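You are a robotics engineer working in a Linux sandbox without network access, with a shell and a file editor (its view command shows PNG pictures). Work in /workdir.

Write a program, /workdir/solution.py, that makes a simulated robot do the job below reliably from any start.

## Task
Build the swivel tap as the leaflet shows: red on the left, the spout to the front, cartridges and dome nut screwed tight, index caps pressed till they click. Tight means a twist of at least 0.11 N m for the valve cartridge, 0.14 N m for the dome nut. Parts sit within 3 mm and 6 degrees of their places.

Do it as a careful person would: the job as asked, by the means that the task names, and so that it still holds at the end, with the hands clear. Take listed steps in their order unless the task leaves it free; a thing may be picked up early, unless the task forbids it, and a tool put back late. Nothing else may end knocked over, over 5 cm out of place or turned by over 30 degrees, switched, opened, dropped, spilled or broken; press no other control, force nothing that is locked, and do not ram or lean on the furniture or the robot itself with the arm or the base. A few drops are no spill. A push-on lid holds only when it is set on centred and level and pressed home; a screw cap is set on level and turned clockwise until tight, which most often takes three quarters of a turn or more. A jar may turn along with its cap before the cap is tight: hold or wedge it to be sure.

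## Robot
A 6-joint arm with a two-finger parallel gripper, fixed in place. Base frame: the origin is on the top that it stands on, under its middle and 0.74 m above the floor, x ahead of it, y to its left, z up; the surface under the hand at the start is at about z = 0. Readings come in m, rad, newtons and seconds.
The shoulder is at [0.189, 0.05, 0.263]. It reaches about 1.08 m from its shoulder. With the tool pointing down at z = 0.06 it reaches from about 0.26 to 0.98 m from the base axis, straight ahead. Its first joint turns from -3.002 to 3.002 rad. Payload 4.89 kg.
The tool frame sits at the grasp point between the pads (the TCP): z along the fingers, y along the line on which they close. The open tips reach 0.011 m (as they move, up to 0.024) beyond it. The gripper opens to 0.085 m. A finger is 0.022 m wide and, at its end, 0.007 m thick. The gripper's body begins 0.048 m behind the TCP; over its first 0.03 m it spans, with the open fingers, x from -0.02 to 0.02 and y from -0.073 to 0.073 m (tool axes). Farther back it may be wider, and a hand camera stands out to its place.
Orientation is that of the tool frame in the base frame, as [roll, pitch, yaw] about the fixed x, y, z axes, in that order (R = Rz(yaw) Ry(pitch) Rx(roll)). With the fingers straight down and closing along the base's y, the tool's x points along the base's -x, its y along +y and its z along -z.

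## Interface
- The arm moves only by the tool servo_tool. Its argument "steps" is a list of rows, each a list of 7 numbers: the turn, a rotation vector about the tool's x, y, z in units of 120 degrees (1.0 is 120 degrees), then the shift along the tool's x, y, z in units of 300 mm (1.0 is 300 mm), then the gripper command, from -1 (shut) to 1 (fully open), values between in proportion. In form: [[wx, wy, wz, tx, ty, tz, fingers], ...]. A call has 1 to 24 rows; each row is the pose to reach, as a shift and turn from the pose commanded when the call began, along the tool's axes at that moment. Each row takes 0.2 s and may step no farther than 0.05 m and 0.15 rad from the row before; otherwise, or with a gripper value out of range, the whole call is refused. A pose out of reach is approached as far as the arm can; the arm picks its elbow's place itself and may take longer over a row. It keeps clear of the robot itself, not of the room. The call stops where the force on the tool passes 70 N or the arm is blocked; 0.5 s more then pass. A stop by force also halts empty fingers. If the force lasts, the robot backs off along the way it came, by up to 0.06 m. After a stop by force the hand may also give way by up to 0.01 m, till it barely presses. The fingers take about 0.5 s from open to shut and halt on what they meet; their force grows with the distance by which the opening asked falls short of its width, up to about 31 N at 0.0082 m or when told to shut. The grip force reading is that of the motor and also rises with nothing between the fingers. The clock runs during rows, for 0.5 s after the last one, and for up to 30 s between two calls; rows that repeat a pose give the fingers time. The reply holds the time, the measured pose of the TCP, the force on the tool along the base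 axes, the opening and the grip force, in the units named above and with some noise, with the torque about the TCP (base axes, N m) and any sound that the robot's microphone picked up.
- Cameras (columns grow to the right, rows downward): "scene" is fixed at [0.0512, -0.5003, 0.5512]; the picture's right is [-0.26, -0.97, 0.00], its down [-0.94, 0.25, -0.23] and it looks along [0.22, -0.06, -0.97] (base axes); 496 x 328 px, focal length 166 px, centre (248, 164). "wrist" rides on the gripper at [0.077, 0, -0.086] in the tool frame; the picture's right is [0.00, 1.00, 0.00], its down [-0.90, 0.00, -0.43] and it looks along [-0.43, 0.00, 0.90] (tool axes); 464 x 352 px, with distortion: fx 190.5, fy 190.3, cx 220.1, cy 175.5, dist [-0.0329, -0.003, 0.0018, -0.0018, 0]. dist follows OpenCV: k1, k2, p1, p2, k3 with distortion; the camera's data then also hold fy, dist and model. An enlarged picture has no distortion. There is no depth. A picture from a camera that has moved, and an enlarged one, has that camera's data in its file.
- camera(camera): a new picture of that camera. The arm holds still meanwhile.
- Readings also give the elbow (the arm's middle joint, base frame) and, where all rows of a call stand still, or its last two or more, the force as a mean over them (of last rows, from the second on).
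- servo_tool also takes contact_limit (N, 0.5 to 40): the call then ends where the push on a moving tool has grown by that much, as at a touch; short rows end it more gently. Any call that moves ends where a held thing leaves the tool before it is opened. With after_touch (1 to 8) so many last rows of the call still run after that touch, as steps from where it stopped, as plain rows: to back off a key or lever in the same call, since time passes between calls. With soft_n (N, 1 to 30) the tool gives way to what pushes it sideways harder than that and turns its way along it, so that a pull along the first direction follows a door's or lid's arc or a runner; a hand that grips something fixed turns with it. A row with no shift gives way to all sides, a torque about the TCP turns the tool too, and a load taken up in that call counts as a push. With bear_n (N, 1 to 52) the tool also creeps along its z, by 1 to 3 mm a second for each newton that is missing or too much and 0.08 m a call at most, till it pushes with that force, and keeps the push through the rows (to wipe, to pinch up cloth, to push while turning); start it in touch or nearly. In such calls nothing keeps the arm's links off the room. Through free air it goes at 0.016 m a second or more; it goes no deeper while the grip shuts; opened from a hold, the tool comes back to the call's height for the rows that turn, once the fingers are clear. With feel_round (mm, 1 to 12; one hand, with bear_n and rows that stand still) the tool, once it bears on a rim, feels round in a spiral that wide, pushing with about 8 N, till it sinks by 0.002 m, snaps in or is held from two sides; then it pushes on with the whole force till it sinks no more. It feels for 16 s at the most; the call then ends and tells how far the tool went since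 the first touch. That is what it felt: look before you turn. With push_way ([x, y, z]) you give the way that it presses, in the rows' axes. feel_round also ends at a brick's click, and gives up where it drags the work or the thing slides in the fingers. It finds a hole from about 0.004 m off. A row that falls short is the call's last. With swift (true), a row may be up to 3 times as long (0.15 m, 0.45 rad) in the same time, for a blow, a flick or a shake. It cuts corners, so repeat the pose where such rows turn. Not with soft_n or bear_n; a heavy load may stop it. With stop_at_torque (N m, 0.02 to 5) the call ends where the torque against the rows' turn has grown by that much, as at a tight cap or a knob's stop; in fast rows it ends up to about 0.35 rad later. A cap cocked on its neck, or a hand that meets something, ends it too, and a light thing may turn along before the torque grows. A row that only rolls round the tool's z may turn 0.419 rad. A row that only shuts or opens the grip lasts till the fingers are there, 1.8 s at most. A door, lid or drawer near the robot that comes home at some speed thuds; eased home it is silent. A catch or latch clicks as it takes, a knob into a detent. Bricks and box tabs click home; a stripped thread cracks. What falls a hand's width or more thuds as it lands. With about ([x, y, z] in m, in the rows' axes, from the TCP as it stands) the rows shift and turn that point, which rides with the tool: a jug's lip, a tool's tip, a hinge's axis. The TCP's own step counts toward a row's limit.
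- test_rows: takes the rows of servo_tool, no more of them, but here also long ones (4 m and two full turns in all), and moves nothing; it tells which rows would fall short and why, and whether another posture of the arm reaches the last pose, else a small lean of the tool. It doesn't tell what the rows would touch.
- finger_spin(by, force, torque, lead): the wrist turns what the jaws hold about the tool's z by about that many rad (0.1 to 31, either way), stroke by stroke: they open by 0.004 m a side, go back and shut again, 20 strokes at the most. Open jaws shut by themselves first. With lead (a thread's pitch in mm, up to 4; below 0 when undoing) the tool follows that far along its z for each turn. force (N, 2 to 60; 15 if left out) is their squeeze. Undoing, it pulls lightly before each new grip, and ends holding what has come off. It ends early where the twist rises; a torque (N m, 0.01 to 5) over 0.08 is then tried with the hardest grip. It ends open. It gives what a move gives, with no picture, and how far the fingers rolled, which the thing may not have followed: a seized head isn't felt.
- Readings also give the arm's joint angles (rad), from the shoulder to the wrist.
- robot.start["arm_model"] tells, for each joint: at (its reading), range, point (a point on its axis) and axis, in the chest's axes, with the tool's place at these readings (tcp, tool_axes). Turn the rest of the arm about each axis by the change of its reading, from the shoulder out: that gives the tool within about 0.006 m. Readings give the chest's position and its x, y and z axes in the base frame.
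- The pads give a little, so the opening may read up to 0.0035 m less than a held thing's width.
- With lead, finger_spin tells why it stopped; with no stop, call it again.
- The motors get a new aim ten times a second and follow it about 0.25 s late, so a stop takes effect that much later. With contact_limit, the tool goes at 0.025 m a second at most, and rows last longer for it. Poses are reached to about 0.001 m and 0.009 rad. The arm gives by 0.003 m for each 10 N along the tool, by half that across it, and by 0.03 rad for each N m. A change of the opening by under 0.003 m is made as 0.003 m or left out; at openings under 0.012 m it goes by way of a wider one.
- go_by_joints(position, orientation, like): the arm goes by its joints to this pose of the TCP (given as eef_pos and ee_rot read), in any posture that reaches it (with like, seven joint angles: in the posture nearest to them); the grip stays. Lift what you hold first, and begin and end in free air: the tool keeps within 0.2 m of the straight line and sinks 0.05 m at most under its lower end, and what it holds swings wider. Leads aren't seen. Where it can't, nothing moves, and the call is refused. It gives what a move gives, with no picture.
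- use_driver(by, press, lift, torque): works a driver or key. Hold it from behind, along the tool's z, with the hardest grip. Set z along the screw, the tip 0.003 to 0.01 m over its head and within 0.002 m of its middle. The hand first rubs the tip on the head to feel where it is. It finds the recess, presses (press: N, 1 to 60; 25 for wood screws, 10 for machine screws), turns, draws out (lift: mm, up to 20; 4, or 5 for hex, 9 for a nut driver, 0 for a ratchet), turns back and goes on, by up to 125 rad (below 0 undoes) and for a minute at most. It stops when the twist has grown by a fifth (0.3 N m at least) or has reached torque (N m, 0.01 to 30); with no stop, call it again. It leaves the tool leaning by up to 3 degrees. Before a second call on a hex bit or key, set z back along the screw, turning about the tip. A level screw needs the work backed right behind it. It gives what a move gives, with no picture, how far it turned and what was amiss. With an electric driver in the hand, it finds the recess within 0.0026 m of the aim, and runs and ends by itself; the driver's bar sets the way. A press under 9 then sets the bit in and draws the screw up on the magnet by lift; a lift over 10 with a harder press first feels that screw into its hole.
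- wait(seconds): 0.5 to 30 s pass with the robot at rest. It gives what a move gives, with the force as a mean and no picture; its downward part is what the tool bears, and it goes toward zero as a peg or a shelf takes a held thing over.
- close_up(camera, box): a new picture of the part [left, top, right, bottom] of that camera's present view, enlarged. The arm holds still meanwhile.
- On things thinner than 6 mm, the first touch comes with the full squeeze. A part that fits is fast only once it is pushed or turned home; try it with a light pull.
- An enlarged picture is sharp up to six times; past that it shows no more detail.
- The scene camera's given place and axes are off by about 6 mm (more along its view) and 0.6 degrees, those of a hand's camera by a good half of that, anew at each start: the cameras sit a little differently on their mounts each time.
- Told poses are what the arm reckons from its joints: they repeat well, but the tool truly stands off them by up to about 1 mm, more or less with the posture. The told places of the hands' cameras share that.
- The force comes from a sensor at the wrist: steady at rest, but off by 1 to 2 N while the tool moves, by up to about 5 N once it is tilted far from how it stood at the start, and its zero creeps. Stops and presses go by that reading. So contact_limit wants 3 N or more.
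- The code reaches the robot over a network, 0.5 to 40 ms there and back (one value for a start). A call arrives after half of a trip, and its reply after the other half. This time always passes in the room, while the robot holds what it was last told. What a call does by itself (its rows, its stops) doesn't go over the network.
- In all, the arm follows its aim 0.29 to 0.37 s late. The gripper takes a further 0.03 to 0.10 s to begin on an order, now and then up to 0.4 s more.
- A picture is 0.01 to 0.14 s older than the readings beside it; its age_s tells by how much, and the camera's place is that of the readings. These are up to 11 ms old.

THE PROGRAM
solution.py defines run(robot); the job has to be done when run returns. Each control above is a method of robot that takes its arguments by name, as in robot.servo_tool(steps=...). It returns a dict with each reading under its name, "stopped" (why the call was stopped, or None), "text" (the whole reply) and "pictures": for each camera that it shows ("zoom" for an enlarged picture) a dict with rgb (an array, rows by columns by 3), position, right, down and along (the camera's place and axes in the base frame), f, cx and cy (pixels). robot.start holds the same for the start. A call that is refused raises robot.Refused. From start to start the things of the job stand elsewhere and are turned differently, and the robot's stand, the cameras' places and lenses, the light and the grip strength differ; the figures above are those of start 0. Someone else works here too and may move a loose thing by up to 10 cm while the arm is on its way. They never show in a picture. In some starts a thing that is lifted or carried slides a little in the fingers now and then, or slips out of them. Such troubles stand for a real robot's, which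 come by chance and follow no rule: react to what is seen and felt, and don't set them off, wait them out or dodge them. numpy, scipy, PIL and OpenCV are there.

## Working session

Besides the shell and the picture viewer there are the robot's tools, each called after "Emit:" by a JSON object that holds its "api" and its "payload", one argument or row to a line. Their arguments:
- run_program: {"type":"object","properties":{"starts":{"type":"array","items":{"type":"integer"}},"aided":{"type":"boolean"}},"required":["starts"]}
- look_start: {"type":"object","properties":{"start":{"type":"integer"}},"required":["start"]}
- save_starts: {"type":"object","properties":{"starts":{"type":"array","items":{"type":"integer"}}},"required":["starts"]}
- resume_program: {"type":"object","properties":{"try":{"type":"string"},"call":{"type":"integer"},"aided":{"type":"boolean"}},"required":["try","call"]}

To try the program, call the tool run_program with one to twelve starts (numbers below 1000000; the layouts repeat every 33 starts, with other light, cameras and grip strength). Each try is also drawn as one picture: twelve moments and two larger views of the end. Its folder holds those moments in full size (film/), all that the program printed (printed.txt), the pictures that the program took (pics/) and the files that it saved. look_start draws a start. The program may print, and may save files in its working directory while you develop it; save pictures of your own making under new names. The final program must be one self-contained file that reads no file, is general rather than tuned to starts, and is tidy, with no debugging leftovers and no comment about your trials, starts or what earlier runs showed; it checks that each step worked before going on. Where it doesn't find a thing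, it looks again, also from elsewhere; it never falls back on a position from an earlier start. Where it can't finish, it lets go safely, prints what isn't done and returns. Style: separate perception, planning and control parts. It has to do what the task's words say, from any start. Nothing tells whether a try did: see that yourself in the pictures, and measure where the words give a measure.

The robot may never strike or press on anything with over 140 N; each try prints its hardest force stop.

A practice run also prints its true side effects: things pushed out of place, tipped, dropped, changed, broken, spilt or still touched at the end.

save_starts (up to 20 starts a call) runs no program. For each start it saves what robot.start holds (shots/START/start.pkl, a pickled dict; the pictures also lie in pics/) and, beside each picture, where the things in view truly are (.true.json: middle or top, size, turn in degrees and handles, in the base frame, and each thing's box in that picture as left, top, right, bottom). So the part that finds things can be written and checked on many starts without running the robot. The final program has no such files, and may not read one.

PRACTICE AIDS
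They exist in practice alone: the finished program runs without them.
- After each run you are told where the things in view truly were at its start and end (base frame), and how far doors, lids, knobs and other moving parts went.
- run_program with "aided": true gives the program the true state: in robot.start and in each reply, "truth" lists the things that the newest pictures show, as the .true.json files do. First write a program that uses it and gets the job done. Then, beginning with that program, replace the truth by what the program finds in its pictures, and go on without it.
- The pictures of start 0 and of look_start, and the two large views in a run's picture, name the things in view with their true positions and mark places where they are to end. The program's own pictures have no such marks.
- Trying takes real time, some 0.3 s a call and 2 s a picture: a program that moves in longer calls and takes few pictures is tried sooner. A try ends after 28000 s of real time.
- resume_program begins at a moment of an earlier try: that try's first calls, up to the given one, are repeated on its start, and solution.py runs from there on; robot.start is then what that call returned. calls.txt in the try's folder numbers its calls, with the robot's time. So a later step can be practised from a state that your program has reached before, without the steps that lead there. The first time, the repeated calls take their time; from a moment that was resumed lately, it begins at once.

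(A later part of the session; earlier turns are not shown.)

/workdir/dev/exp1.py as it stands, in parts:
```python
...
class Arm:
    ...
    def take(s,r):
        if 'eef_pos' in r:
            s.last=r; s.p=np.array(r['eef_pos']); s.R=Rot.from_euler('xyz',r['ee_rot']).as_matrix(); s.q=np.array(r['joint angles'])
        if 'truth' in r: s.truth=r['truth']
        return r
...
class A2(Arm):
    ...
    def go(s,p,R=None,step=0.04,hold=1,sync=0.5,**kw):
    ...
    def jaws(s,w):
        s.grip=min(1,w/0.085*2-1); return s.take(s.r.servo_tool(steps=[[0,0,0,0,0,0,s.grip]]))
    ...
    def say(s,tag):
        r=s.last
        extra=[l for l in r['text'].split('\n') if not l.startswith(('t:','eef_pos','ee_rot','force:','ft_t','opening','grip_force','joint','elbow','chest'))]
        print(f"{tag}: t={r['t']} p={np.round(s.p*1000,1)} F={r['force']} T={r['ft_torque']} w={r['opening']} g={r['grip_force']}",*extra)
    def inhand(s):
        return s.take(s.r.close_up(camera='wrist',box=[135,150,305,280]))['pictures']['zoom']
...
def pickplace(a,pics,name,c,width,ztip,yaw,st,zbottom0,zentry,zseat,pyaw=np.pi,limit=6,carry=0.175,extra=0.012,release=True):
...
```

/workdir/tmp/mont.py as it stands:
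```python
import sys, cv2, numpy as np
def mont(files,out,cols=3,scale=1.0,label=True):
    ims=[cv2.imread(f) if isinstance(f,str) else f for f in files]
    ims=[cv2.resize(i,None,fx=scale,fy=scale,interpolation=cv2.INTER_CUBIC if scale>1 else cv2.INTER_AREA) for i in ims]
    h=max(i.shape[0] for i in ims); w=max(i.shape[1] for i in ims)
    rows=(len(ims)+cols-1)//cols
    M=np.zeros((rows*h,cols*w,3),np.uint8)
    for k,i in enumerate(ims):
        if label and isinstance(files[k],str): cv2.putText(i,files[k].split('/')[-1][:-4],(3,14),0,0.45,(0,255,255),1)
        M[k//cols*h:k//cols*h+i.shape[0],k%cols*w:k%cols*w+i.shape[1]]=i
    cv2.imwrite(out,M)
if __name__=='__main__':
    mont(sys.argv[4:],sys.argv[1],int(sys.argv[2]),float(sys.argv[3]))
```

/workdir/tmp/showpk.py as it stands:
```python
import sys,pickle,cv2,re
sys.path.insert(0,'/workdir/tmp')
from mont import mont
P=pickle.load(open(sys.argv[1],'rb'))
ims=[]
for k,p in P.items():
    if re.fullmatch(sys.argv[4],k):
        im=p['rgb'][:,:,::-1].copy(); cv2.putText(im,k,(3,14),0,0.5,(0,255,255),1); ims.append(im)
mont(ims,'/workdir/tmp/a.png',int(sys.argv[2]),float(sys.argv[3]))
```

View /workdir/tmp/a.png

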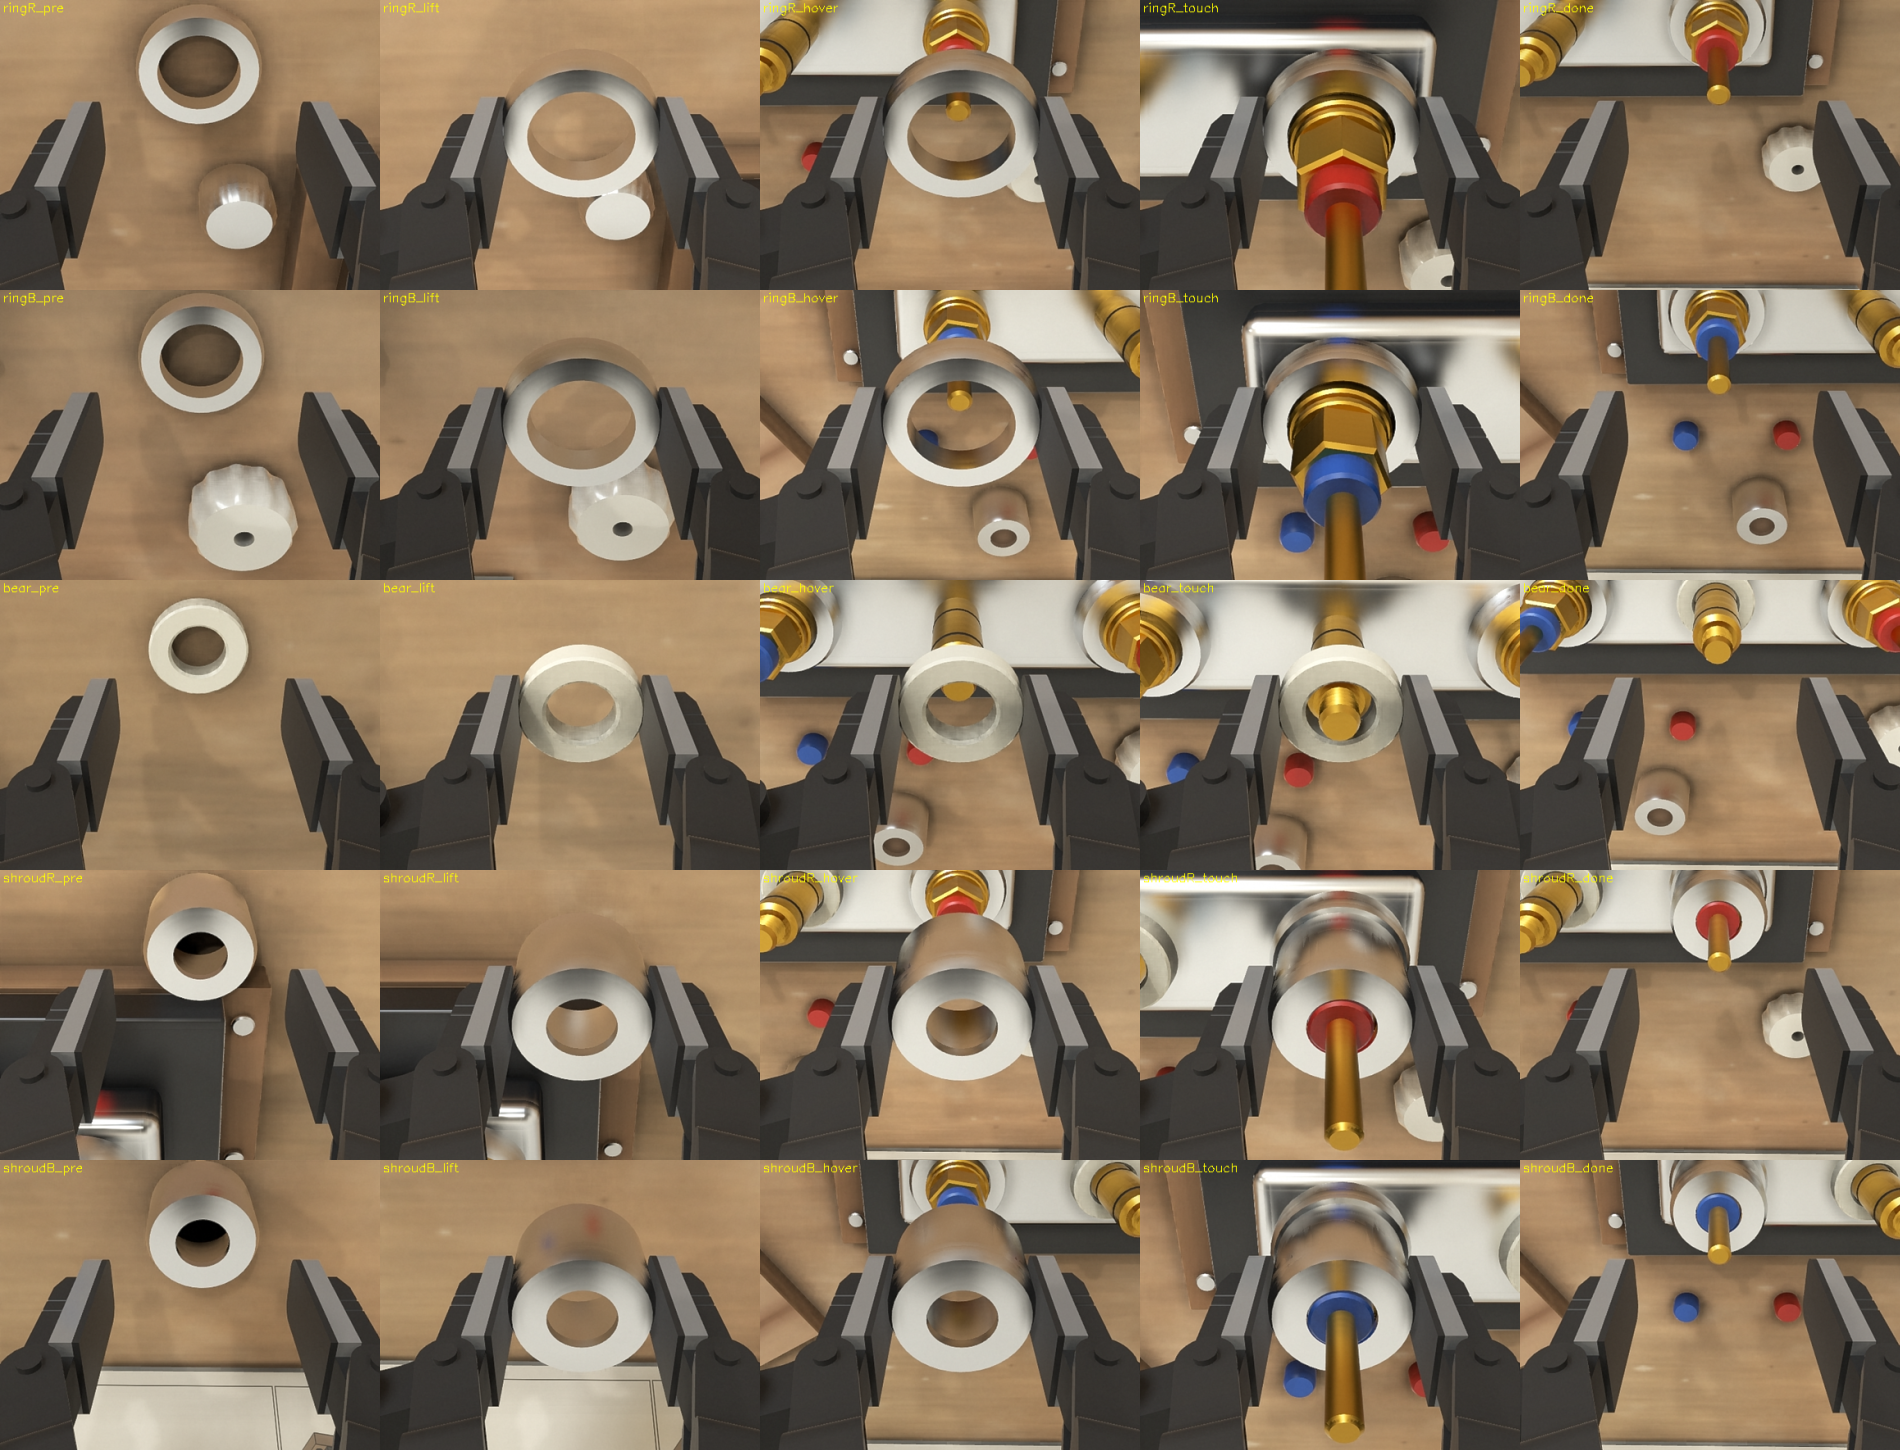

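```bash
cd /workdir; tail -3 runs/011_start5/calls.txt; cat dev/exp1.py > solution.py; cat >> solution.py <<'EOF'
def press(a,pics,name,zb,seat,limits):
    for L in limits:
        r=a.go([a.cp[0],a.cp[1],seat+zb-0.008],step=0.001,contact_limit=L); a.say(f'  press{L}'); print('   bottom at',round(a.p[2]-zb,4),'seat',seat)
    pics[name+'_pressed']=a.inhand()
def let(a,pics,name,w):
    a.jaws(w+0.01); a.say(' open'); a.go([a.cp[0],a.cp[1],0.19]); pics[name+'_done']=a.inhand(); pickle.dump(pics,open('p.pkl','wb'))
def run(robot):
    a=A2(robot); pics={}
    zb=pickplace(a,pics,'spout',[0.40159,0.20464],0.036,0.028,np.radians(-127+360),'mid',0.018,0.116,0.067,release=False,carry=0.19)
    press(a,pics,'spout',zb,0.067,[12,20]); let(a,pics,'spout',0.036)
    zb=pickplace(a,pics,'handleR',[0.43141,0.81059],0.045,0.004,np.pi,'red',0.0,0.132,0.099,release=False,carry=0.19)
    press(a,pics,'handleR',zb,0.099,[12,20]); let(a,pics,'handleR',0.045)
    zb=pickplace(a,pics,'handleB',[0.343,0.684],0.045,0.004,np.pi,'blue',0.0,0.132,0.099,release=False,carry=0.19)
    press(a,pics,'handleB',zb,0.099,[12]); let(a,pics,'handleB',0.045)
    zb=pickplace(a,pics,'nut',[0.18104,0.37358],0.033,0.004,np.pi*1.5,'mid',0.0,0.116,0.104,release=False,carry=0.19)
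    for k in range(4):
        r=a.take(robot.finger_spin(by=14.0,force=20,torque=0.22,lead=1.5)); a.say('spin')
        if r['stopped']: break
    a.cp=a.p.copy(); a.cR=a.R.copy(); let(a,pics,'nut',0.034)
    zb=pickplace(a,pics,'capR',[0.33704,0.5275],0.019,0.002,0.3,'red',0.0,0.132,0.123,release=False,carry=0.19)
    press(a,pics,'capR',zb,0.123,[12,20,30]); let(a,pics,'capR',0.019)
    zb=pickplace(a,pics,'capB',[0.338,0.453],0.019,0.002,0.3,'blue',0.0,0.132,0.123,release=False,carry=0.19)
    let(a,pics,'capB',0.019); a.jaws(0.002)
    a.go([*ST['blue'],0.17]); press(a,pics,'capB',0.0243+0.013,0.123,[5,12,20,30,40]); let(a,pics,'capB2',0.0)
EOF
```

```text
182 410.9 s servo_tool
183 412.2 s servo_tool
184 412.2 s close_up
```

Emit:
{"api": "resume_program", "payload": {
  "try": "011_start5",
  "call": 183,
  "aided": true
}}

```text
start 5: the program ran to its end; ended at 809 s after 167 calls; force stops 0; side effects: none; picture: runs/012_start5/film.png
truly, at the start (base frame, m): base ring middle [0.113, 0.356, 0.005], turned 105.0 degrees; valve shroud middle [0.137, 0.67, 0.015], turned 118.0 degrees; fluted handle middle [0.432, 0.811, 0.012], turned -98.0 degrees; base ring middle [0.355, 0.792, 0.005], turned -119.0 degrees; valve shroud middle [0.404, 0.509, 0.015], turned 26.0 degrees; fluted handle middle [0.343, 0.684, 0.012], turned 37.0 degrees; bearing ring middle [0.162, 0.81, 0.005], turned 152.0 degrees; swivel spout middle [0.364, 0.155, 0.048], turned -37.0 degrees; valve cartridge middle [0.359, 0.272, 0.041], turned -58.0 degrees; index cap middle [0.338, 0.527, 0.006], turned -71.0 degrees; valve cartridge middle [0.33, 0.318, 0.041], turned -58.0 degrees; index cap middle [0.338, 0.453, 0.006], turned -82.0 degrees;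 dome nut middle [0.181, 0.373, 0.01], turned -126.0 degrees; peg stand middle [0.37, 0.255, 0.027], turned -58.0 degrees; leaflet middle [0.588, 0.545, 0.133], turned -91.0 degrees
truly, at the end (base frame, m): base ring middle [0.218, 0.626, 0.063], turned 105.0 degrees; valve shroud middle [0.219, 0.626, 0.083], turned 118.0 degrees; fluted handle middle [0.219, 0.626, 0.111], turned -98.0 degrees; base ring middle [0.218, 0.475, 0.063], turned -119.0 degrees; valve shroud middle [0.219, 0.474, 0.083], turned 25.0 degrees; fluted handle middle [0.218, 0.474, 0.112], turned 38.0 degrees; bearing ring middle [0.218, 0.55, 0.063], turned 165.0 degrees; swivel spout middle [0.156, 0.55, 0.096], turned -90.0 degrees; valve cartridge middle [0.218, 0.626, 0.097], turned -90.0 degrees; index cap middle [0.206, 0.623, 0.134], turned -49.0 degrees; valve cartridge middle [0.218, 0.474, 0.098], turned -10.0 degrees; index cap middle [0.21, 0.463, 0.134], turned -48.0 degrees; dome nut middle [0.218, 0.55, 0.115], turned 151.0 degrees; peg stand middle [0.372, 0.259, 0.027], turned -56.0 degrees; leaflet middle [0.588, 0.545, 0.133], turned -91.0 degrees
 along as the tool got
   bottom at 0.1322 seat 0.123
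   stop: stopped in row 16: the force on the tool changed by as much as was asked; the commanded pose now lies on the row's line, as far along as the tool got
  press20: t=759.0 p=[207.6 622.1 152.8] F=[-0.1, -0.3, 0.5] T=[-0.09, 0.02, 0.0] w=0.0188 g=37.3 stopped in row 16: the force on the tool changed by as much as was asked; the commanded pose now lies on the row's line, as far along as the tool got
   bottom at 0.1261 seat 0.123
  press30: t=762.2 p=[207.8 622.5 151.5] F=[-5.1, -7.5, 22.6] T=[-0.23, 0.06, -0.04] w=0.0188 g=38.1
   bottom at 0.1248 seat 0.123
 open: t=763.8 p=[207.8 622.4 151.4] F=[0.1, 0.2, 0.0] T=[-0.01, 0.03, 0.01] w=0.0289 g=0.0 mean force: [-0.04, 0.16, 0.04]
capB shut: t=779.6 p=[338.6 452.7  26.2] F=[0.1, 0.1, 0.1] T=[0.0, 0.03, 0.0] w=0.0188 g=37.8 mean force: [0.18, 0.05, -0.08]
 lift: t=782.5 p=[335.4 451.4  71.4] F=[0.2, 0.2, -1.2] T=[0.0, 0.03, -0.04] w=0.0188 g=37.4
 hover: t=791.7 p=[212.  466.9 163.7] F=[-0.3, 0.5, -0.6] T=[-0.05, -0.05, 0.0] w=0.0188 g=37.6
   stop: stopped in row 5: the force on the tool changed by as much as was asked; the commanded pose now lies on the row's line, as far along as the tool got
 touch: t=793.3 p=[211.9 466.8 158.7] F=[0.4, 0.3, 0.3] T=[-0.03, 0.07, -0.01] w=0.0188 g=37.8 stopped in row 5: the force on the tool changed by as much as was asked; the commanded pose now lies on the row's line, as far along as the tool got
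   bottom at 0.1325 seat 0.123
 open: t=794.4 p=[211.9 466.7 158.6] F=[0.6, 0.1, -0.3] T=[0.0, 0.08, -0.01] w=0.0289 g=0.1 mean force: [0.69, 0.22, -0.26]
  press5: t=802.4 p=[230.8 499.6 152.7] F=[0.2, 0.1, 0.1] T=[0.0, 0.03, 0.0] w=0.0021 g=0.2
   bottom at 0.1154 seat 0.123
  press12: t=803.5 p=[230.8 499.6 152.7] F=[0.1, 0.2, -0.2] T=[-0.01, 0.01, 0.0] w=0.0021 g=0.1 mean force: [0.09, 0.14, -0.02]
   bottom at 0.1154 seat 0.123
  press20: t=804.6 p=[230.8 499.6 152.7] F=[-0.3, 0.1, -0.3] T=[-0.01, -0.04, 0.0] w=0.0021 g=0.0 mean force: [0.08, 0.14, -0.04]
   bottom at 0.1154 seat 0.123
  press30: t=805.6 p=[230.8 499.6 152.7] F=[0.2, 0.1, -0.1] T=[0.0, 0.03, 0.0] w=0.0021 g=0.2 mean force: [0.11, 0.14, -0.03]
   bottom at 0.1154 seat 0.123
  press40: t=806.7 p=[230.8 499.6 152.7] F=[0.0, 0.0, -0.1] T=[0.02, 0.01, 0.01] w=0.0021 g=0.0 mean force: [0.09, 0.17, -0.04]
   bottom at 0.1154 seat 0.123
 open: t=807.9 p=[230.8 499.6 152.7] F=[0.1, 0.2, 0.0] T=[0.0, 0.02, 0.0] w=0.0097 g=0.0 mean force: [0.09, 0.18, -0.07]
```

```bash
cd /workdir; grep -v '^   stop' runs/012_start5/printed.txt | sed 's/stopped in row.*/STOP/; s/mean force.*\] *//' | head -52; python3 tmp/showpk.py runs/012_start5/p.pkl 6 0.68 '(spout|handleR|nut|cap).*'
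```

```text
spout shut: t=422.6 p=[401.9 204.3  50.7] F=[1.0, 0.6, -0.2] T=[-0.07, 0.12, 0.02] w=0.0359 g=38.1 
 lift: t=425.4 p=[401.5 204.5  95.6] F=[0.8, 0.2, -1.9] T=[0.06, 0.07, -0.02] w=0.0359 g=37.4
 hover: t=434.2 p=[217.7 550.2 153.6] F=[-1.6, 0.8, 0.7] T=[-0.02, 0.17, -0.01] w=0.0359 g=38.0
 touch: t=435.4 p=[217.6 550.2 153.6] F=[0.0, 0.6, 0.7] T=[-0.01, 0.11, -0.01] w=0.0359 g=37.7 STOP
   bottom at 0.1209 seat 0.067
  press12: t=437.4 p=[217.7 550.2 153.6] F=[0.0, 0.7, 0.8] T=[-0.05, 0.08, 0.0] w=0.0359 g=37.6 STOP
   bottom at 0.1209 seat 0.067
  press20: t=452.0 p=[218.3 550.   95.7] F=[-0.2, -1.9, 9.1] T=[-0.06, 0.1, 0.02] w=0.0359 g=37.4
   bottom at 0.063 seat 0.067
 open: t=454.0 p=[218.2 550.1  95.7] F=[0.1, 0.3, 0.2] T=[-0.05, 0.03, 0.0] w=0.0464 g=0.1 
handleR shut: t=470.8 p=[431.2 810.5  26.1] F=[0.7, 0.5, 0.3] T=[-0.07, 0.13, -0.02] w=0.046 g=37.9 
 lift: t=473.7 p=[431.3 810.2  70.7] F=[1.0, 0.7, -1.3] T=[-0.09, 0.16, -0.04] w=0.046 g=38.4
 hover: t=483.1 p=[218.5 626.1 163.4] F=[0.7, 0.3, -0.7] T=[-0.04, 0.12, -0.01] w=0.046 g=37.8
 touch: t=485.2 p=[217.6 625.9 155.1] F=[0.2, 0.5, -1.3] T=[-0.1, 0.14, -0.03] w=0.046 g=38.0 STOP
   bottom at 0.129 seat 0.099
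  press12: t=494.0 p=[217.5 625.8 125.4] F=[0.1, 0.4, 0.3] T=[-0.06, 0.14, -0.01] w=0.046 g=37.3 STOP
   bottom at 0.0993 seat 0.099
  press20: t=496.7 p=[217.5 625.9 125.3] F=[-1.6, -4.5, 18.2] T=[-0.25, 0.25, 0.0] w=0.046 g=38.0
   bottom at 0.0992 seat 0.099
 open: t=498.6 p=[217.5 625.8 125.3] F=[1.1, 0.6, -0.2] T=[-0.08, 0.17, -0.02] w=0.0547 g=0.1 
handleB shut: t=513.0 p=[343.3 683.5  26.3] F=[0.7, 0.5, -0.5] T=[-0.07, 0.14, -0.01] w=0.046 g=38.1 
 lift: t=515.9 p=[343.3 683.5  71. ] F=[0.6, 0.3, -1.0] T=[-0.03, 0.11, -0.04] w=0.046 g=37.8
 hover: t=520.8 p=[218.1 473.8 163.6] F=[0.7, 0.5, -0.5] T=[-0.06, 0.1, -0.01] w=0.046 g=37.4
 touch: t=525.9 p=[218.3 474.3 126.1] F=[0.3, 0.4, 1.1] T=[-0.06, 0.04, 0.0] w=0.046 g=37.6 STOP
   bottom at 0.0998 seat 0.099
  press12: t=527.8 p=[218.3 474.3 126.1] F=[0.6, 0.7, 0.9] T=[-0.09, 0.07, 0.0] w=0.046 g=37.6 STOP
   bottom at 0.0998 seat 0.099
 open: t=528.9 p=[218.3 474.3 126. ] F=[0.2, 0.7, 0.0] T=[-0.09, 0.04, 0.0] w=0.0547 g=0.0 
nut shut: t=545.9 p=[182.  373.3  27.4] F=[0.6, 0.4, 0.5] T=[-0.05, 0.08, -0.02] w=0.0333 g=38.2 
 lift: t=548.8 p=[181.6 373.   72.2] F=[0.4, 0.5, -1.5] T=[-0.07, 0.07, -0.03] w=0.0333 g=37.7
 hover: t=554.9 p=[218.1 550.1 148.4] F=[0.6, 0.2, -0.4] T=[-0.03, 0.08, 0.0] w=0.0333 g=37.5
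 touch: t=556.5 p=[218.3 549.9 142.3] F=[-0.2, 0.3, 0.9] T=[-0.05, -0.03, -0.02] w=0.0333 g=37.7 STOP
   bottom at 0.1149 seat 0.104
spin: t=612.0 p=[218.1 549.8 138.5] F=[0.6, -0.5, -0.1] T=[0.09, 0.11, -0.02] w=0.0503 g=0.1 fingers rolled: 13.998 strokes: 6
spin: t=674.4 p=[218.  549.8 135.1] F=[0.6, 0.4, -0.3] T=[-0.03, 0.1, -0.01] w=0.05 g=0.0 fingers rolled: 13.998 strokes: 6
spin: t=725.1 p=[217.8 549.5 131.9] F=[0.2, 0.4, -0.3] T=[-0.03, 0.03, -0.02] w=0.0496 g=0.1 fingers rolled: 9.564 strokes: 6 stopped: the twist at the wrist rose to the torque asked for
 open: t=726.0 p=[217.9 549.5 131.9] F=[0.5, 0.5, -0.7] T=[-0.04, 0.07, -0.02] w=0.0448 g=0.0 
capR shut: t=739.2 p=[337.3 527.4  26.7] F=[0.7, -0.2, 0.3] T=[0.03, 0.1, 0.01] w=0.0188 g=38.1 
 lift: t=742.1 p=[336.9 527.3  71.4] F=[-0.2, -0.3, -0.5] T=[0.06, -0.02, -0.01] w=0.0188 g=38.0
 hover: t=751.5 p=[208.5 621.9 163.7] F=[-0.1, 0.4, -0.2] T=[-0.04, 0.02, -0.02] w=0.0188 g=37.9
 touch: t=753.2 p=[208.5 622.4 158.9] F=[-0.3, 0.2, 0.3] T=[-0.02, -0.03, 0.0] w=0.0188 g=37.8 STOP
   bottom at 0.1322 seat 0.123
  press12: t=755.2 p=[208.5 622.4 158.9] F=[-0.1, 0.2, 0.4] T=[-0.02, -0.02, 0.0] w=0.0188 g=37.6 STOP
   bottom at 0.1322 seat 0.123
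  press20: t=759.0 p=[207.6 622.1 152.8] F=[-0.1, -0.3, 0.5] T=[-0.09, 0.02, 0.0] w=0.0188 g=37.3 STOP
   bottom at 0.1261 seat 0.123
  press30: t=762.2 p=[207.8 622.5 151.5] F=[-5.1, -7.5, 22.6] T=[-0.23, 0.06, -0.04] w=0.0188 g=38.1
   bottom at 0.1248 seat 0.123
 open: t=763.8 p=[207.8 622.4 151.4] F=[0.1, 0.2, 0.0] T=[-0.01, 0.03, 0.01] w=0.0289 g=0.0 
capB shut: t=779.6 p=[338.6 452.7  26.2] F=[0.1, 0.1, 0.1] T=[0.0, 0.03, 0.0] w=0.0188 g=37.8 
 lift: t=782.5 p=[335.4 451.4  71.4] F=[0.2, 0.2, -1.2] T=[0.0, 0.03, -0.04] w=0.0188 g=37.4
 hover: t=791.7 p=[212.  466.9 163.7] F=[-0.3, 0.5, -0.6] T=[-0.05, -0.05, 0.0] w=0.0188 g=37.6
```

View /workdir/tmp/a.png

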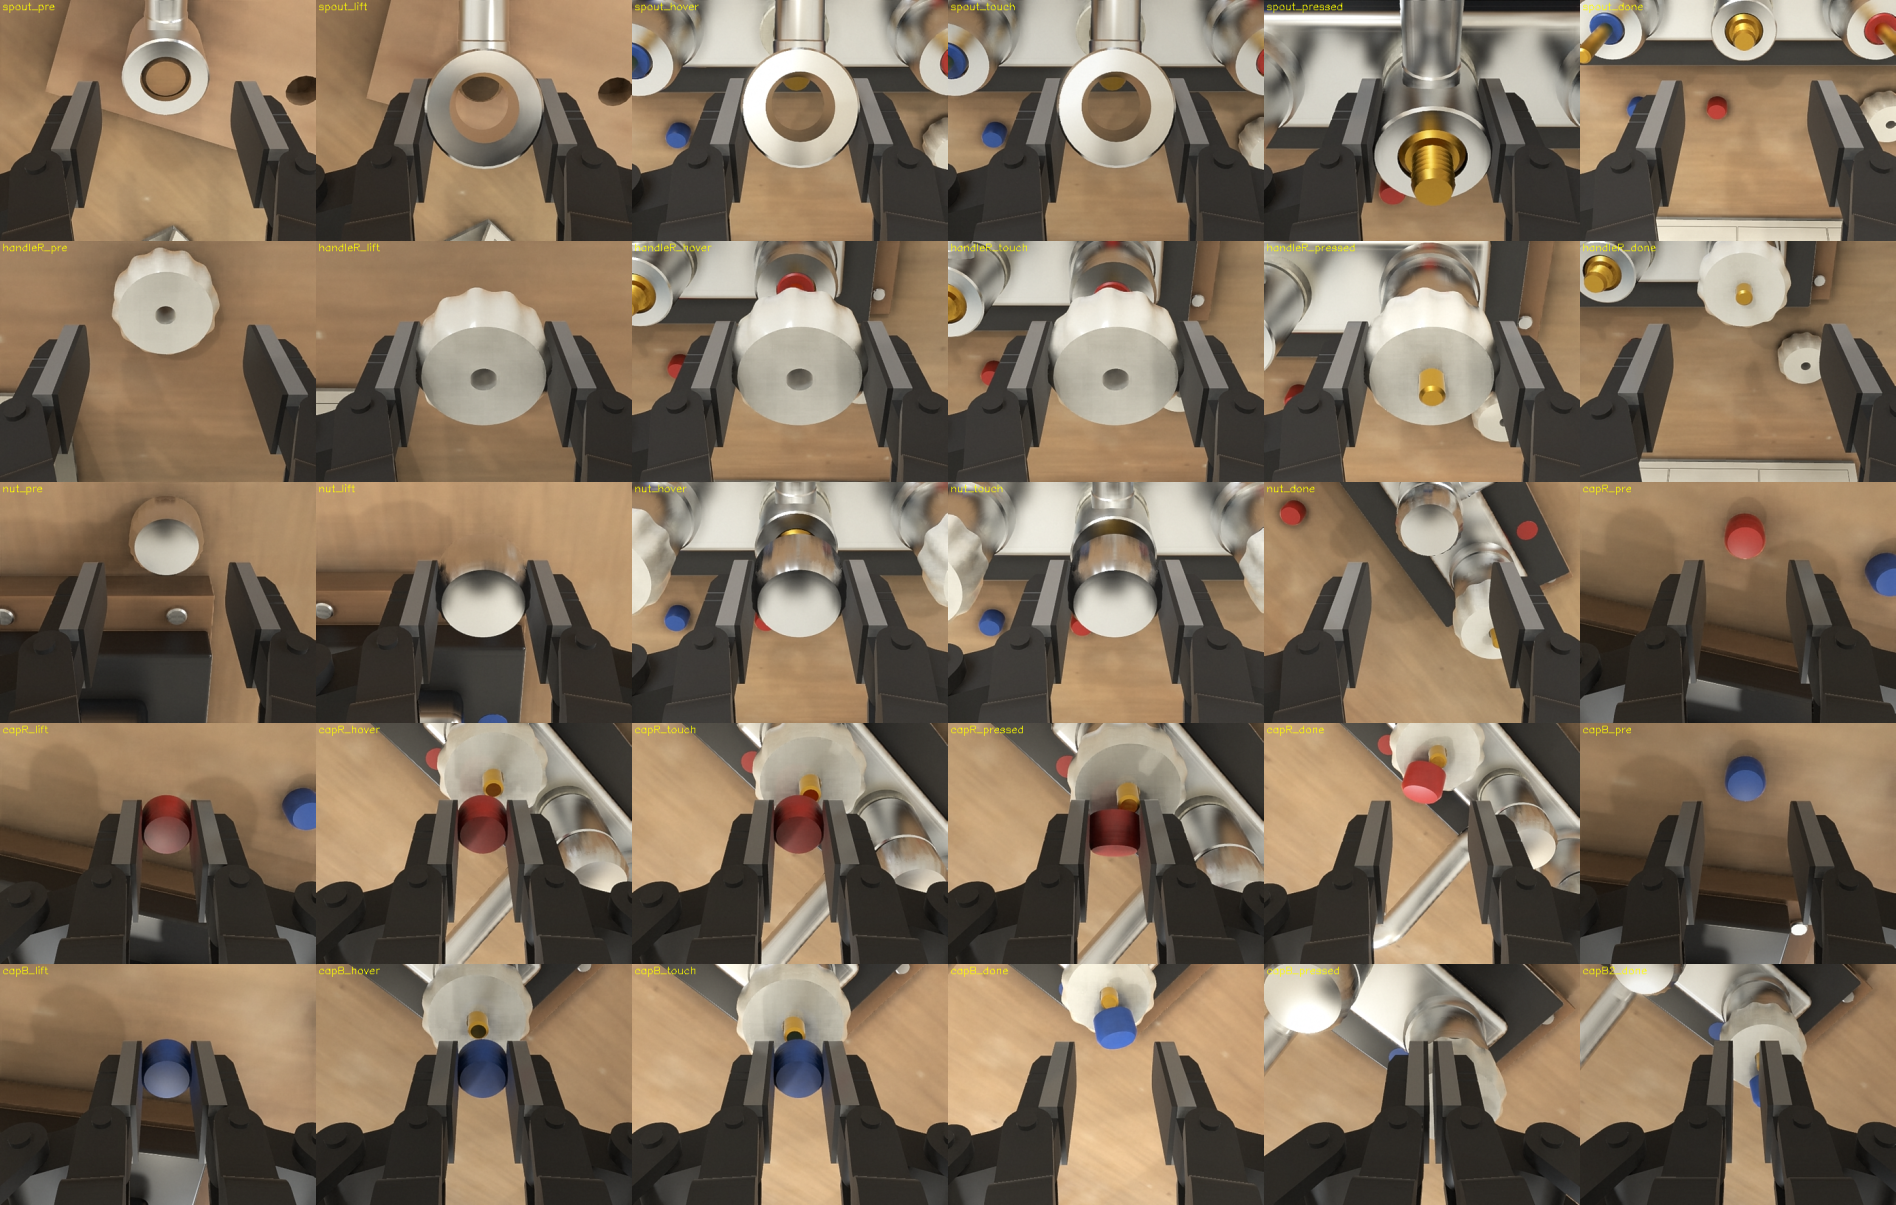

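```bash
cd /workdir; cat dev/exp1.py > solution.py; cat >> solution.py <<'EOF'
def press(a,pics,name,zb,seat,limits):
    for L in limits:
        r=a.go([a.cp[0],a.cp[1],seat+zb-0.010],step=0.001,contact_limit=L); a.say(f'  press{L}'); print('   bottom at',round(a.p[2]-zb,4),'seat',seat)
    pics[name+'_pressed']=a.inhand()
def let(a,pics,name,w):
    a.jaws(w+0.01); a.say(' open'); a.go([a.cp[0],a.cp[1],0.19]); pics[name+'_done']=a.inhand(); pickle.dump(pics,open('p.pkl','wb'))
def run(robot):
    a=A2(robot); pics={}
    zb=pickplace(a,pics,'spout',[0.40159,0.20464],0.036,0.047,np.radians(-127+360-90),'mid',0.018,0.116,0.067,release=False,carry=0.19,pyaw=np.pi/2+0.0001)
    press(a,pics,'spout',zb,0.067,[12]); let(a,pics,'spout',0.036)
    ST['red']=ST['red']+[0.0015,0.0015]
    zb=pickplace(a,pics,'handleR',[0.43141,0.81059],0.045,0.004,np.pi,'red',0.0,0.132,0.099,release=False,carry=0.19)
    ST['red']=ST['red']-[0.0015,0.0015]
    a.take(robot.servo_tool(steps=[[0,0,0,0,0,0,-1]]*3,bear_n=10,feel_round=4)); a.say('feel'); print('   bottom at',round(a.p[2]-zb,4)); a.cp=a.p.copy(); a.cR=a.R.copy()
    press(a,pics,'handleR',zb,0.099,[12]); let(a,pics,'handleR',0.045)
    zb=pickplace(a,pics,'handleB',[0.343,0.684],0.045,0.004,np.pi,'blue',0.0,0.132,0.099,release=False,carry=0.19,limit=12)
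    let(a,pics,'handleB',0.045)
    zb=pickplace(a,pics,'capR',[0.33704,0.5275],0.019,0.002,np.pi,'red',0.0,0.132,0.123,release=False,carry=0.19)
    press(a,pics,'capR',zb,0.123,[12,20,30]); let(a,pics,'capR',0.019)
    a.jaws(0.002)
    a.go([*ST['red'],0.17]); press(a,pics,'capR2',0.0243+0.013,0.118,[5,12,20,30,40]); let(a,pics,'capR2',0.0)
    zb=pickplace(a,pics,'capB',[0.338,0.453],0.019,0.002,np.pi,'blue',0.0,0.132,0.123,release=False,carry=0.19)
    let(a,pics,'capB',0.019); a.jaws(0.002)
    a.go([*ST['blue'],0.17]); press(a,pics,'capB',0.0243+0.013,0.118,[5,12,20,30,40]); let(a,pics,'capB2',0.0)
EOF
```

```text
(no output)
```

Emit:
{"api": "resume_program", "payload": {
  "try": "011_start5",
  "call": 183,
  "aided": true
}}

```text
start 5: the program ran to its end; ended at 619 s after 145 calls; force stops 0; side effects: none; picture: runs/013_start5/film.png
truly, at the start (base frame, m): base ring middle [0.113, 0.356, 0.005], turned 105.0 degrees; valve shroud middle [0.137, 0.67, 0.015], turned 118.0 degrees; fluted handle middle [0.432, 0.811, 0.012], turned -98.0 degrees; base ring middle [0.355, 0.792, 0.005], turned -119.0 degrees; valve shroud middle [0.404, 0.509, 0.015], turned 26.0 degrees; fluted handle middle [0.343, 0.684, 0.012], turned 37.0 degrees; bearing ring middle [0.162, 0.81, 0.005], turned 152.0 degrees; swivel spout middle [0.364, 0.155, 0.048], turned -37.0 degrees; valve cartridge middle [0.359, 0.272, 0.041], turned -58.0 degrees; index cap middle [0.338, 0.527, 0.006], turned -71.0 degrees; valve cartridge middle [0.33, 0.318, 0.041], turned -58.0 degrees; index cap middle [0.338, 0.453, 0.006], turned -82.0 degrees; dome nut middle [0.181, 0.373, 0.01], turned -126.0 degrees; peg stand middle [0.37, 0.255, 0.027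], turned -58.0 degrees; leaflet middle [0.588, 0.545, 0.133], turned -91.0 degrees
truly, at the end (base frame, m): base ring middle [0.218, 0.626, 0.063], turned 105.0 degrees; valve shroud middle [0.219, 0.626, 0.083], turned 118.0 degrees; fluted handle middle [0.218, 0.626, 0.111], turned -99.0 degrees; base ring middle [0.218, 0.475, 0.063], turned -119.0 degrees; valve shroud middle [0.219, 0.474, 0.083], turned 25.0 degrees; fluted handle middle [0.218, 0.474, 0.112], turned 38.0 degrees; bearing ring middle [0.218, 0.55, 0.063], turned 165.0 degrees; swivel spout middle [0.156, 0.551, 0.096], turned -91.0 degrees; index cap middle [0.218, 0.626, 0.13], turned -53.0 degrees; index cap middle [0.218, 0.474, 0.13], turned -82.0 degrees; dome nut middle [0.181, 0.373, 0.01], turned -126.0 degrees; peg stand middle [0.37, 0.255, 0.027], turned -58.0 degrees; leaflet middle [0.588, 0.545, 0.133], turned -91.0 degrees
by as much as was asked; the commanded pose now lies on the row's line, as far along as the tool got
 touch: t=595.0 p=[218.3 473.9 151.4] F=[0.6, 0.2, 1.3] T=[0.0, 0.07, -0.01] w=0.0188 g=38.1 stopped in row 10: the force on the tool changed by as much as was asked; the commanded pose now lies on the row's line, as far along as the tool got
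   bottom at 0.1253 seat 0.123
 open: t=596.1 p=[218.3 473.9 151.3] F=[0.6, 0.4, 0.0] T=[-0.04, 0.11, 0.0] w=0.0289 g=0.1 mean force: [0.42, 0.34, 0.25]
   stop: stopped in row 13: the force on the tool changed by as much as was asked; the commanded pose now lies on the row's line, as far along as the tool got
  press5: t=602.5 p=[218.4 474.3 161.8] F=[0.1, -0.3, 1.0] T=[0.0, 0.01, -0.03] w=0.0 g=27.6 stopped in row 13: the force on the tool changed by as much as was asked; the commanded pose now lies on the row's line, as far along as the tool got
   bottom at 0.1245 seat 0.118
   stop: stopped in row 7: the force on the tool changed by as much as was asked; the commanded pose now lies on the row's line, as far along as the tool got
  press12: t=604.4 p=[218.5 474.3 161.7] F=[0.1, -0.6, 1.7] T=[-0.01, 0.04, -0.03] w=0.0 g=28.0 stopped in row 7: the force on the tool changed by as much as was asked; the commanded pose now lies on the row's line, as far along as the tool got
   bottom at 0.1244 seat 0.118
   stop: stopped in row 12: the force on the tool changed by as much as was asked; the commanded pose now lies on the row's line, as far along as the tool got
  press20: t=607.4 p=[218.6 474.1 160.4] F=[0.3, -0.6, 1.7] T=[0.01, 0.08, -0.01] w=0.0 g=28.1 heard: snap stopped in row 12: the force on the tool changed by as much as was asked; the commanded pose now lies on the row's line, as far along as the tool got
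   bottom at 0.1231 seat 0.118
   stop: stopped in row 14: the force on the tool changed by as much as was asked; the commanded pose now lies on the row's line, as far along as the tool got
  press30: t=610.7 p=[218.6 474.2 160.4] F=[0.4, -0.5, 2.4] T=[-0.03, 0.1, -0.01] w=0.0 g=28.0 stopped in row 14: the force on the tool changed by as much as was asked; the commanded pose now lies on the row's line, as far along as the tool got
   bottom at 0.1231 seat 0.118
  press40: t=614.8 p=[218.7 474.3 159.9] F=[-4.6, -9.1, 39.2] T=[-0.25, 0.3, -0.01] w=0.0 g=28.2
   bottom at 0.1226 seat 0.118
 open: t=617.2 p=[218.6 474.1 160.8] F=[0.8, -0.2, 0.7] T=[-0.02, 0.13, -0.02] w=0.0101 g=0.5 mean force: [0.61, -0.02, 0.82]
```

```bash
cd /workdir; R=$(ls -d runs/* | tail -1); grep -v '^   stop' $R/printed.txt | sed 's/stopped in row.*got/STOP/; s/mean force[^]]*\] *//' ; python3 tmp/showpk.py $R/p.pkl 6 0.68 '(spout|handleR|nut|cap).*'
```

```text
spout shut: t=427.1 p=[401.3 204.7  70.2] F=[0.1, 0.5, 0.4] T=[-0.08, 0.05, 0.01] w=0.0359 g=37.9 
 lift: t=430.0 p=[402.1 204.4 115. ] F=[0.6, -0.1, -2.3] T=[0.09, 0.03, -0.01] w=0.0359 g=37.3
 hover: t=435.3 p=[218.3 549.9 173.8] F=[1.1, 0.2, -1.2] T=[0.01, 0.06, -0.01] w=0.0359 g=37.6
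 touch: t=442.9 p=[218.4 550.7 118.8] F=[-0.4, 0.1, 0.8] T=[-0.05, 0.0, 0.0] w=0.0359 g=37.5 STOP
   bottom at 0.0666 seat 0.067
  press12: t=444.9 p=[218.6 550.7 118.6] F=[-0.2, 0.5, 1.0] T=[-0.07, 0.0, 0.0] w=0.0359 g=37.3 STOP
   bottom at 0.0664 seat 0.067
 open: t=446.0 p=[218.6 550.7 118.6] F=[0.2, 0.5, 0.5] T=[-0.06, 0.04, 0.0] w=0.0464 g=0.1 
handleR shut: t=463.1 p=[431.1 809.8  26.4] F=[0.8, -0.1, 2.8] T=[-0.03, 0.15, 0.01] w=0.0456 g=38.2 
 lift: t=465.9 p=[431.3 810.3  70.7] F=[0.6, 0.0, -1.2] T=[0.01, 0.09, -0.02] w=0.0456 g=37.7
 hover: t=475.2 p=[219.1 627.7 164. ] F=[0.7, 0.4, -0.6] T=[-0.06, 0.13, -0.02] w=0.0456 g=37.1
 touch: t=477.0 p=[218.9 627.6 157.8] F=[-0.4, 0.6, 1.0] T=[-0.13, 0.07, 0.0] w=0.0456 g=37.1 STOP
   bottom at 0.1314 seat 0.099
feel: t=482.6 p=[217.2 625.4 125.5] F=[0.4, 0.0, 1.0] T=[-0.03, 0.1, 0.0] w=0.0456 g=37.4 the tool went since the first touch: [-0.0016, -0.0021, -0.0325] stopped in row 3: it sank and bears again, or is held from two sides; the commanded pose is now the measured one
   bottom at 0.0991
  press12: t=484.6 p=[217.3 625.5 125.5] F=[0.5, 0.4, 1.3] T=[-0.09, 0.09, 0.0] w=0.0456 g=37.7 STOP
   bottom at 0.0991 seat 0.099
 open: t=485.6 p=[217.3 625.4 125.4] F=[0.6, 0.3, 0.3] T=[-0.06, 0.09, 0.0] w=0.0547 g=0.0 
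handleB shut: t=500.8 p=[344.  684.   25.7] F=[0.9, 0.7, -0.5] T=[-0.09, 0.15, 0.01] w=0.046 g=37.6 
 lift: t=503.7 p=[342.9 684.   70.6] F=[0.6, 0.8, -1.2] T=[-0.11, 0.11, -0.02] w=0.046 g=37.9
 hover: t=511.8 p=[218.  474.2 163. ] F=[0.8, 0.4, -0.3] T=[-0.05, 0.14, -0.01] w=0.046 g=37.8
 touch: t=517.2 p=[218.8 474.1 125.5] F=[0.6, 0.3, 0.5] T=[-0.03, -0.01, 0.01] w=0.046 g=38.0 STOP
   bottom at 0.0998 seat 0.099
 open: t=518.3 p=[218.8 474.1 125.4] F=[0.2, 0.1, -0.3] T=[-0.01, 0.05, 0.0] w=0.0547 g=0.0 
capR shut: t=528.7 p=[337.5 527.   26. ] F=[0.6, 0.3, 0.1] T=[-0.03, 0.09, -0.01] w=0.0181 g=37.1 
 lift: t=531.6 p=[337.3 527.7  71.2] F=[1.5, 0.2, -0.1] T=[-0.02, 0.21, -0.03] w=0.0181 g=38.0
 hover: t=535.9 p=[218.3 626.1 162.8] F=[0.5, 0.4, 0.0] T=[-0.04, 0.08, 0.0] w=0.0181 g=37.4
 touch: t=538.1 p=[218.2 626.1 150.9] F=[0.8, 0.7, 1.0] T=[-0.08, 0.11, -0.01] w=0.0181 g=38.0 STOP
   bottom at 0.1249 seat 0.123
  press12: t=540.3 p=[218.2 626.3 150.8] F=[0.6, 0.2, 1.5] T=[-0.09, 0.14, 0.0] w=0.0181 g=38.0 STOP
   bottom at 0.1248 seat 0.123
  press20: t=542.9 p=[218.2 626.4 150.8] F=[0.2, -0.2, 1.9] T=[-0.08, 0.08, 0.0] w=0.0181 g=38.0 STOP
   bottom at 0.1248 seat 0.123
  press30: t=546.2 p=[218.6 626.3 149. ] F=[-2.2, -6.4, 24.5] T=[-0.27, 0.15, 0.0] w=0.0181 g=37.9
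   bottom at 0.123 seat 0.123
 open: t=548.1 p=[218.5 626.2 149.3] F=[0.5, 0.7, -0.1] T=[-0.09, 0.09, -0.01] w=0.0289 g=0.1 
  press5: t=554.8 p=[218.6 626.5 161.3] F=[0.7, 0.0, 1.2] T=[0.03, 0.06, -0.02] w=0.0 g=27.8 STOP
   bottom at 0.124 seat 0.118
  press12: t=556.8 p=[218.6 626.7 161.3] F=[1.0, 0.0, 1.6] T=[-0.04, 0.13, -0.03] w=0.0 g=27.9 STOP
   bottom at 0.124 seat 0.118
  press20: t=559.7 p=[218.8 626.8 161.3] F=[0.6, -0.3, 2.6] T=[-0.04, 0.08, -0.03] w=0.0 g=27.5 STOP
   bottom at 0.124 seat 0.118
  press30: t=563.7 p=[218.8 626.3 160.2] F=[1.0, -1.1, 2.1] T=[-0.07, 0.13, -0.03] w=0.0 g=27.5 heard: snap STOP
   bottom at 0.1229 seat 0.118
  press40: t=567.6 p=[218.9 626.5 159.7] F=[-2.9, -9.8, 33.4] T=[-0.28, 0.28, -0.02] w=0.0 g=28.4
   bottom at 0.1224 seat 0.118
 open: t=569.5 p=[218.8 626.5 160.6] F=[0.4, 0.7, 0.7] T=[-0.02, 0.09, -0.01] w=0.0101 g=0.1 
capB shut: t=585.3 p=[338.5 453.3  26.1] F=[0.4, 0.7, -0.3] T=[-0.08, 0.08, -0.01] w=0.0188 g=37.9 
 lift: t=588.2 p=[338.4 452.8  71.6] F=[0.5, 0.0, -0.5] T=[0.01, 0.09, -0.03] w=0.0188 g=38.4
 hover: t=592.5 p=[218.  473.8 163.3] F=[0.5, -0.2, -0.2] T=[0.04, 0.09, -0.01] w=0.0188 g=37.6
 touch: t=595.0 p=[218.3 473.9 151.4] F=[0.6, 0.2, 1.3] T=[0.0, 0.07, -0.01] w=0.0188 g=38.1 STOP
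   bottom at 0.1253 seat 0.123
 open: t=596.1 p=[218.3 473.9 151.3] F=[0.6, 0.4, 0.0] T=[-0.04, 0.11, 0.0] w=0.0289 g=0.1 
  press5: t=602.5 p=[218.4 474.3 161.8] F=[0.1, -0.3, 1.0] T=[0.0, 0.01, -0.03] w=0.0 g=27.6 STOP
   bottom at 0.1245 seat 0.118
  press12: t=604.4 p=[218.5 474.3 161.7] F=[0.1, -0.6, 1.7] T=[-0.01, 0.04, -0.03] w=0.0 g=28.0 STOP
   bottom at 0.1244 seat 0.118
  press20: t=607.4 p=[218.6 474.1 160.4] F=[0.3, -0.6, 1.7] T=[0.01, 0.08, -0.01] w=0.0 g=28.1 heard: snap STOP
   bottom at 0.1231 seat 0.118
  press30: t=610.7 p=[218.6 474.2 160.4] F=[0.4, -0.5, 2.4] T=[-0.03, 0.1, -0.01] w=0.0 g=28.0 STOP
   bottom at 0.1231 seat 0.118
  press40: t=614.8 p=[218.7 474.3 159.9] F=[-4.6, -9.1, 39.2] T=[-0.25, 0.3, -0.01] w=0.0 g=28.2
   bottom at 0.1226 seat 0.118
 open: t=617.2 p=[218.6 474.1 160.8] F=[0.8, -0.2, 0.7] T=[-0.02, 0.13, -0.02] w=0.0101 g=0.5 
```

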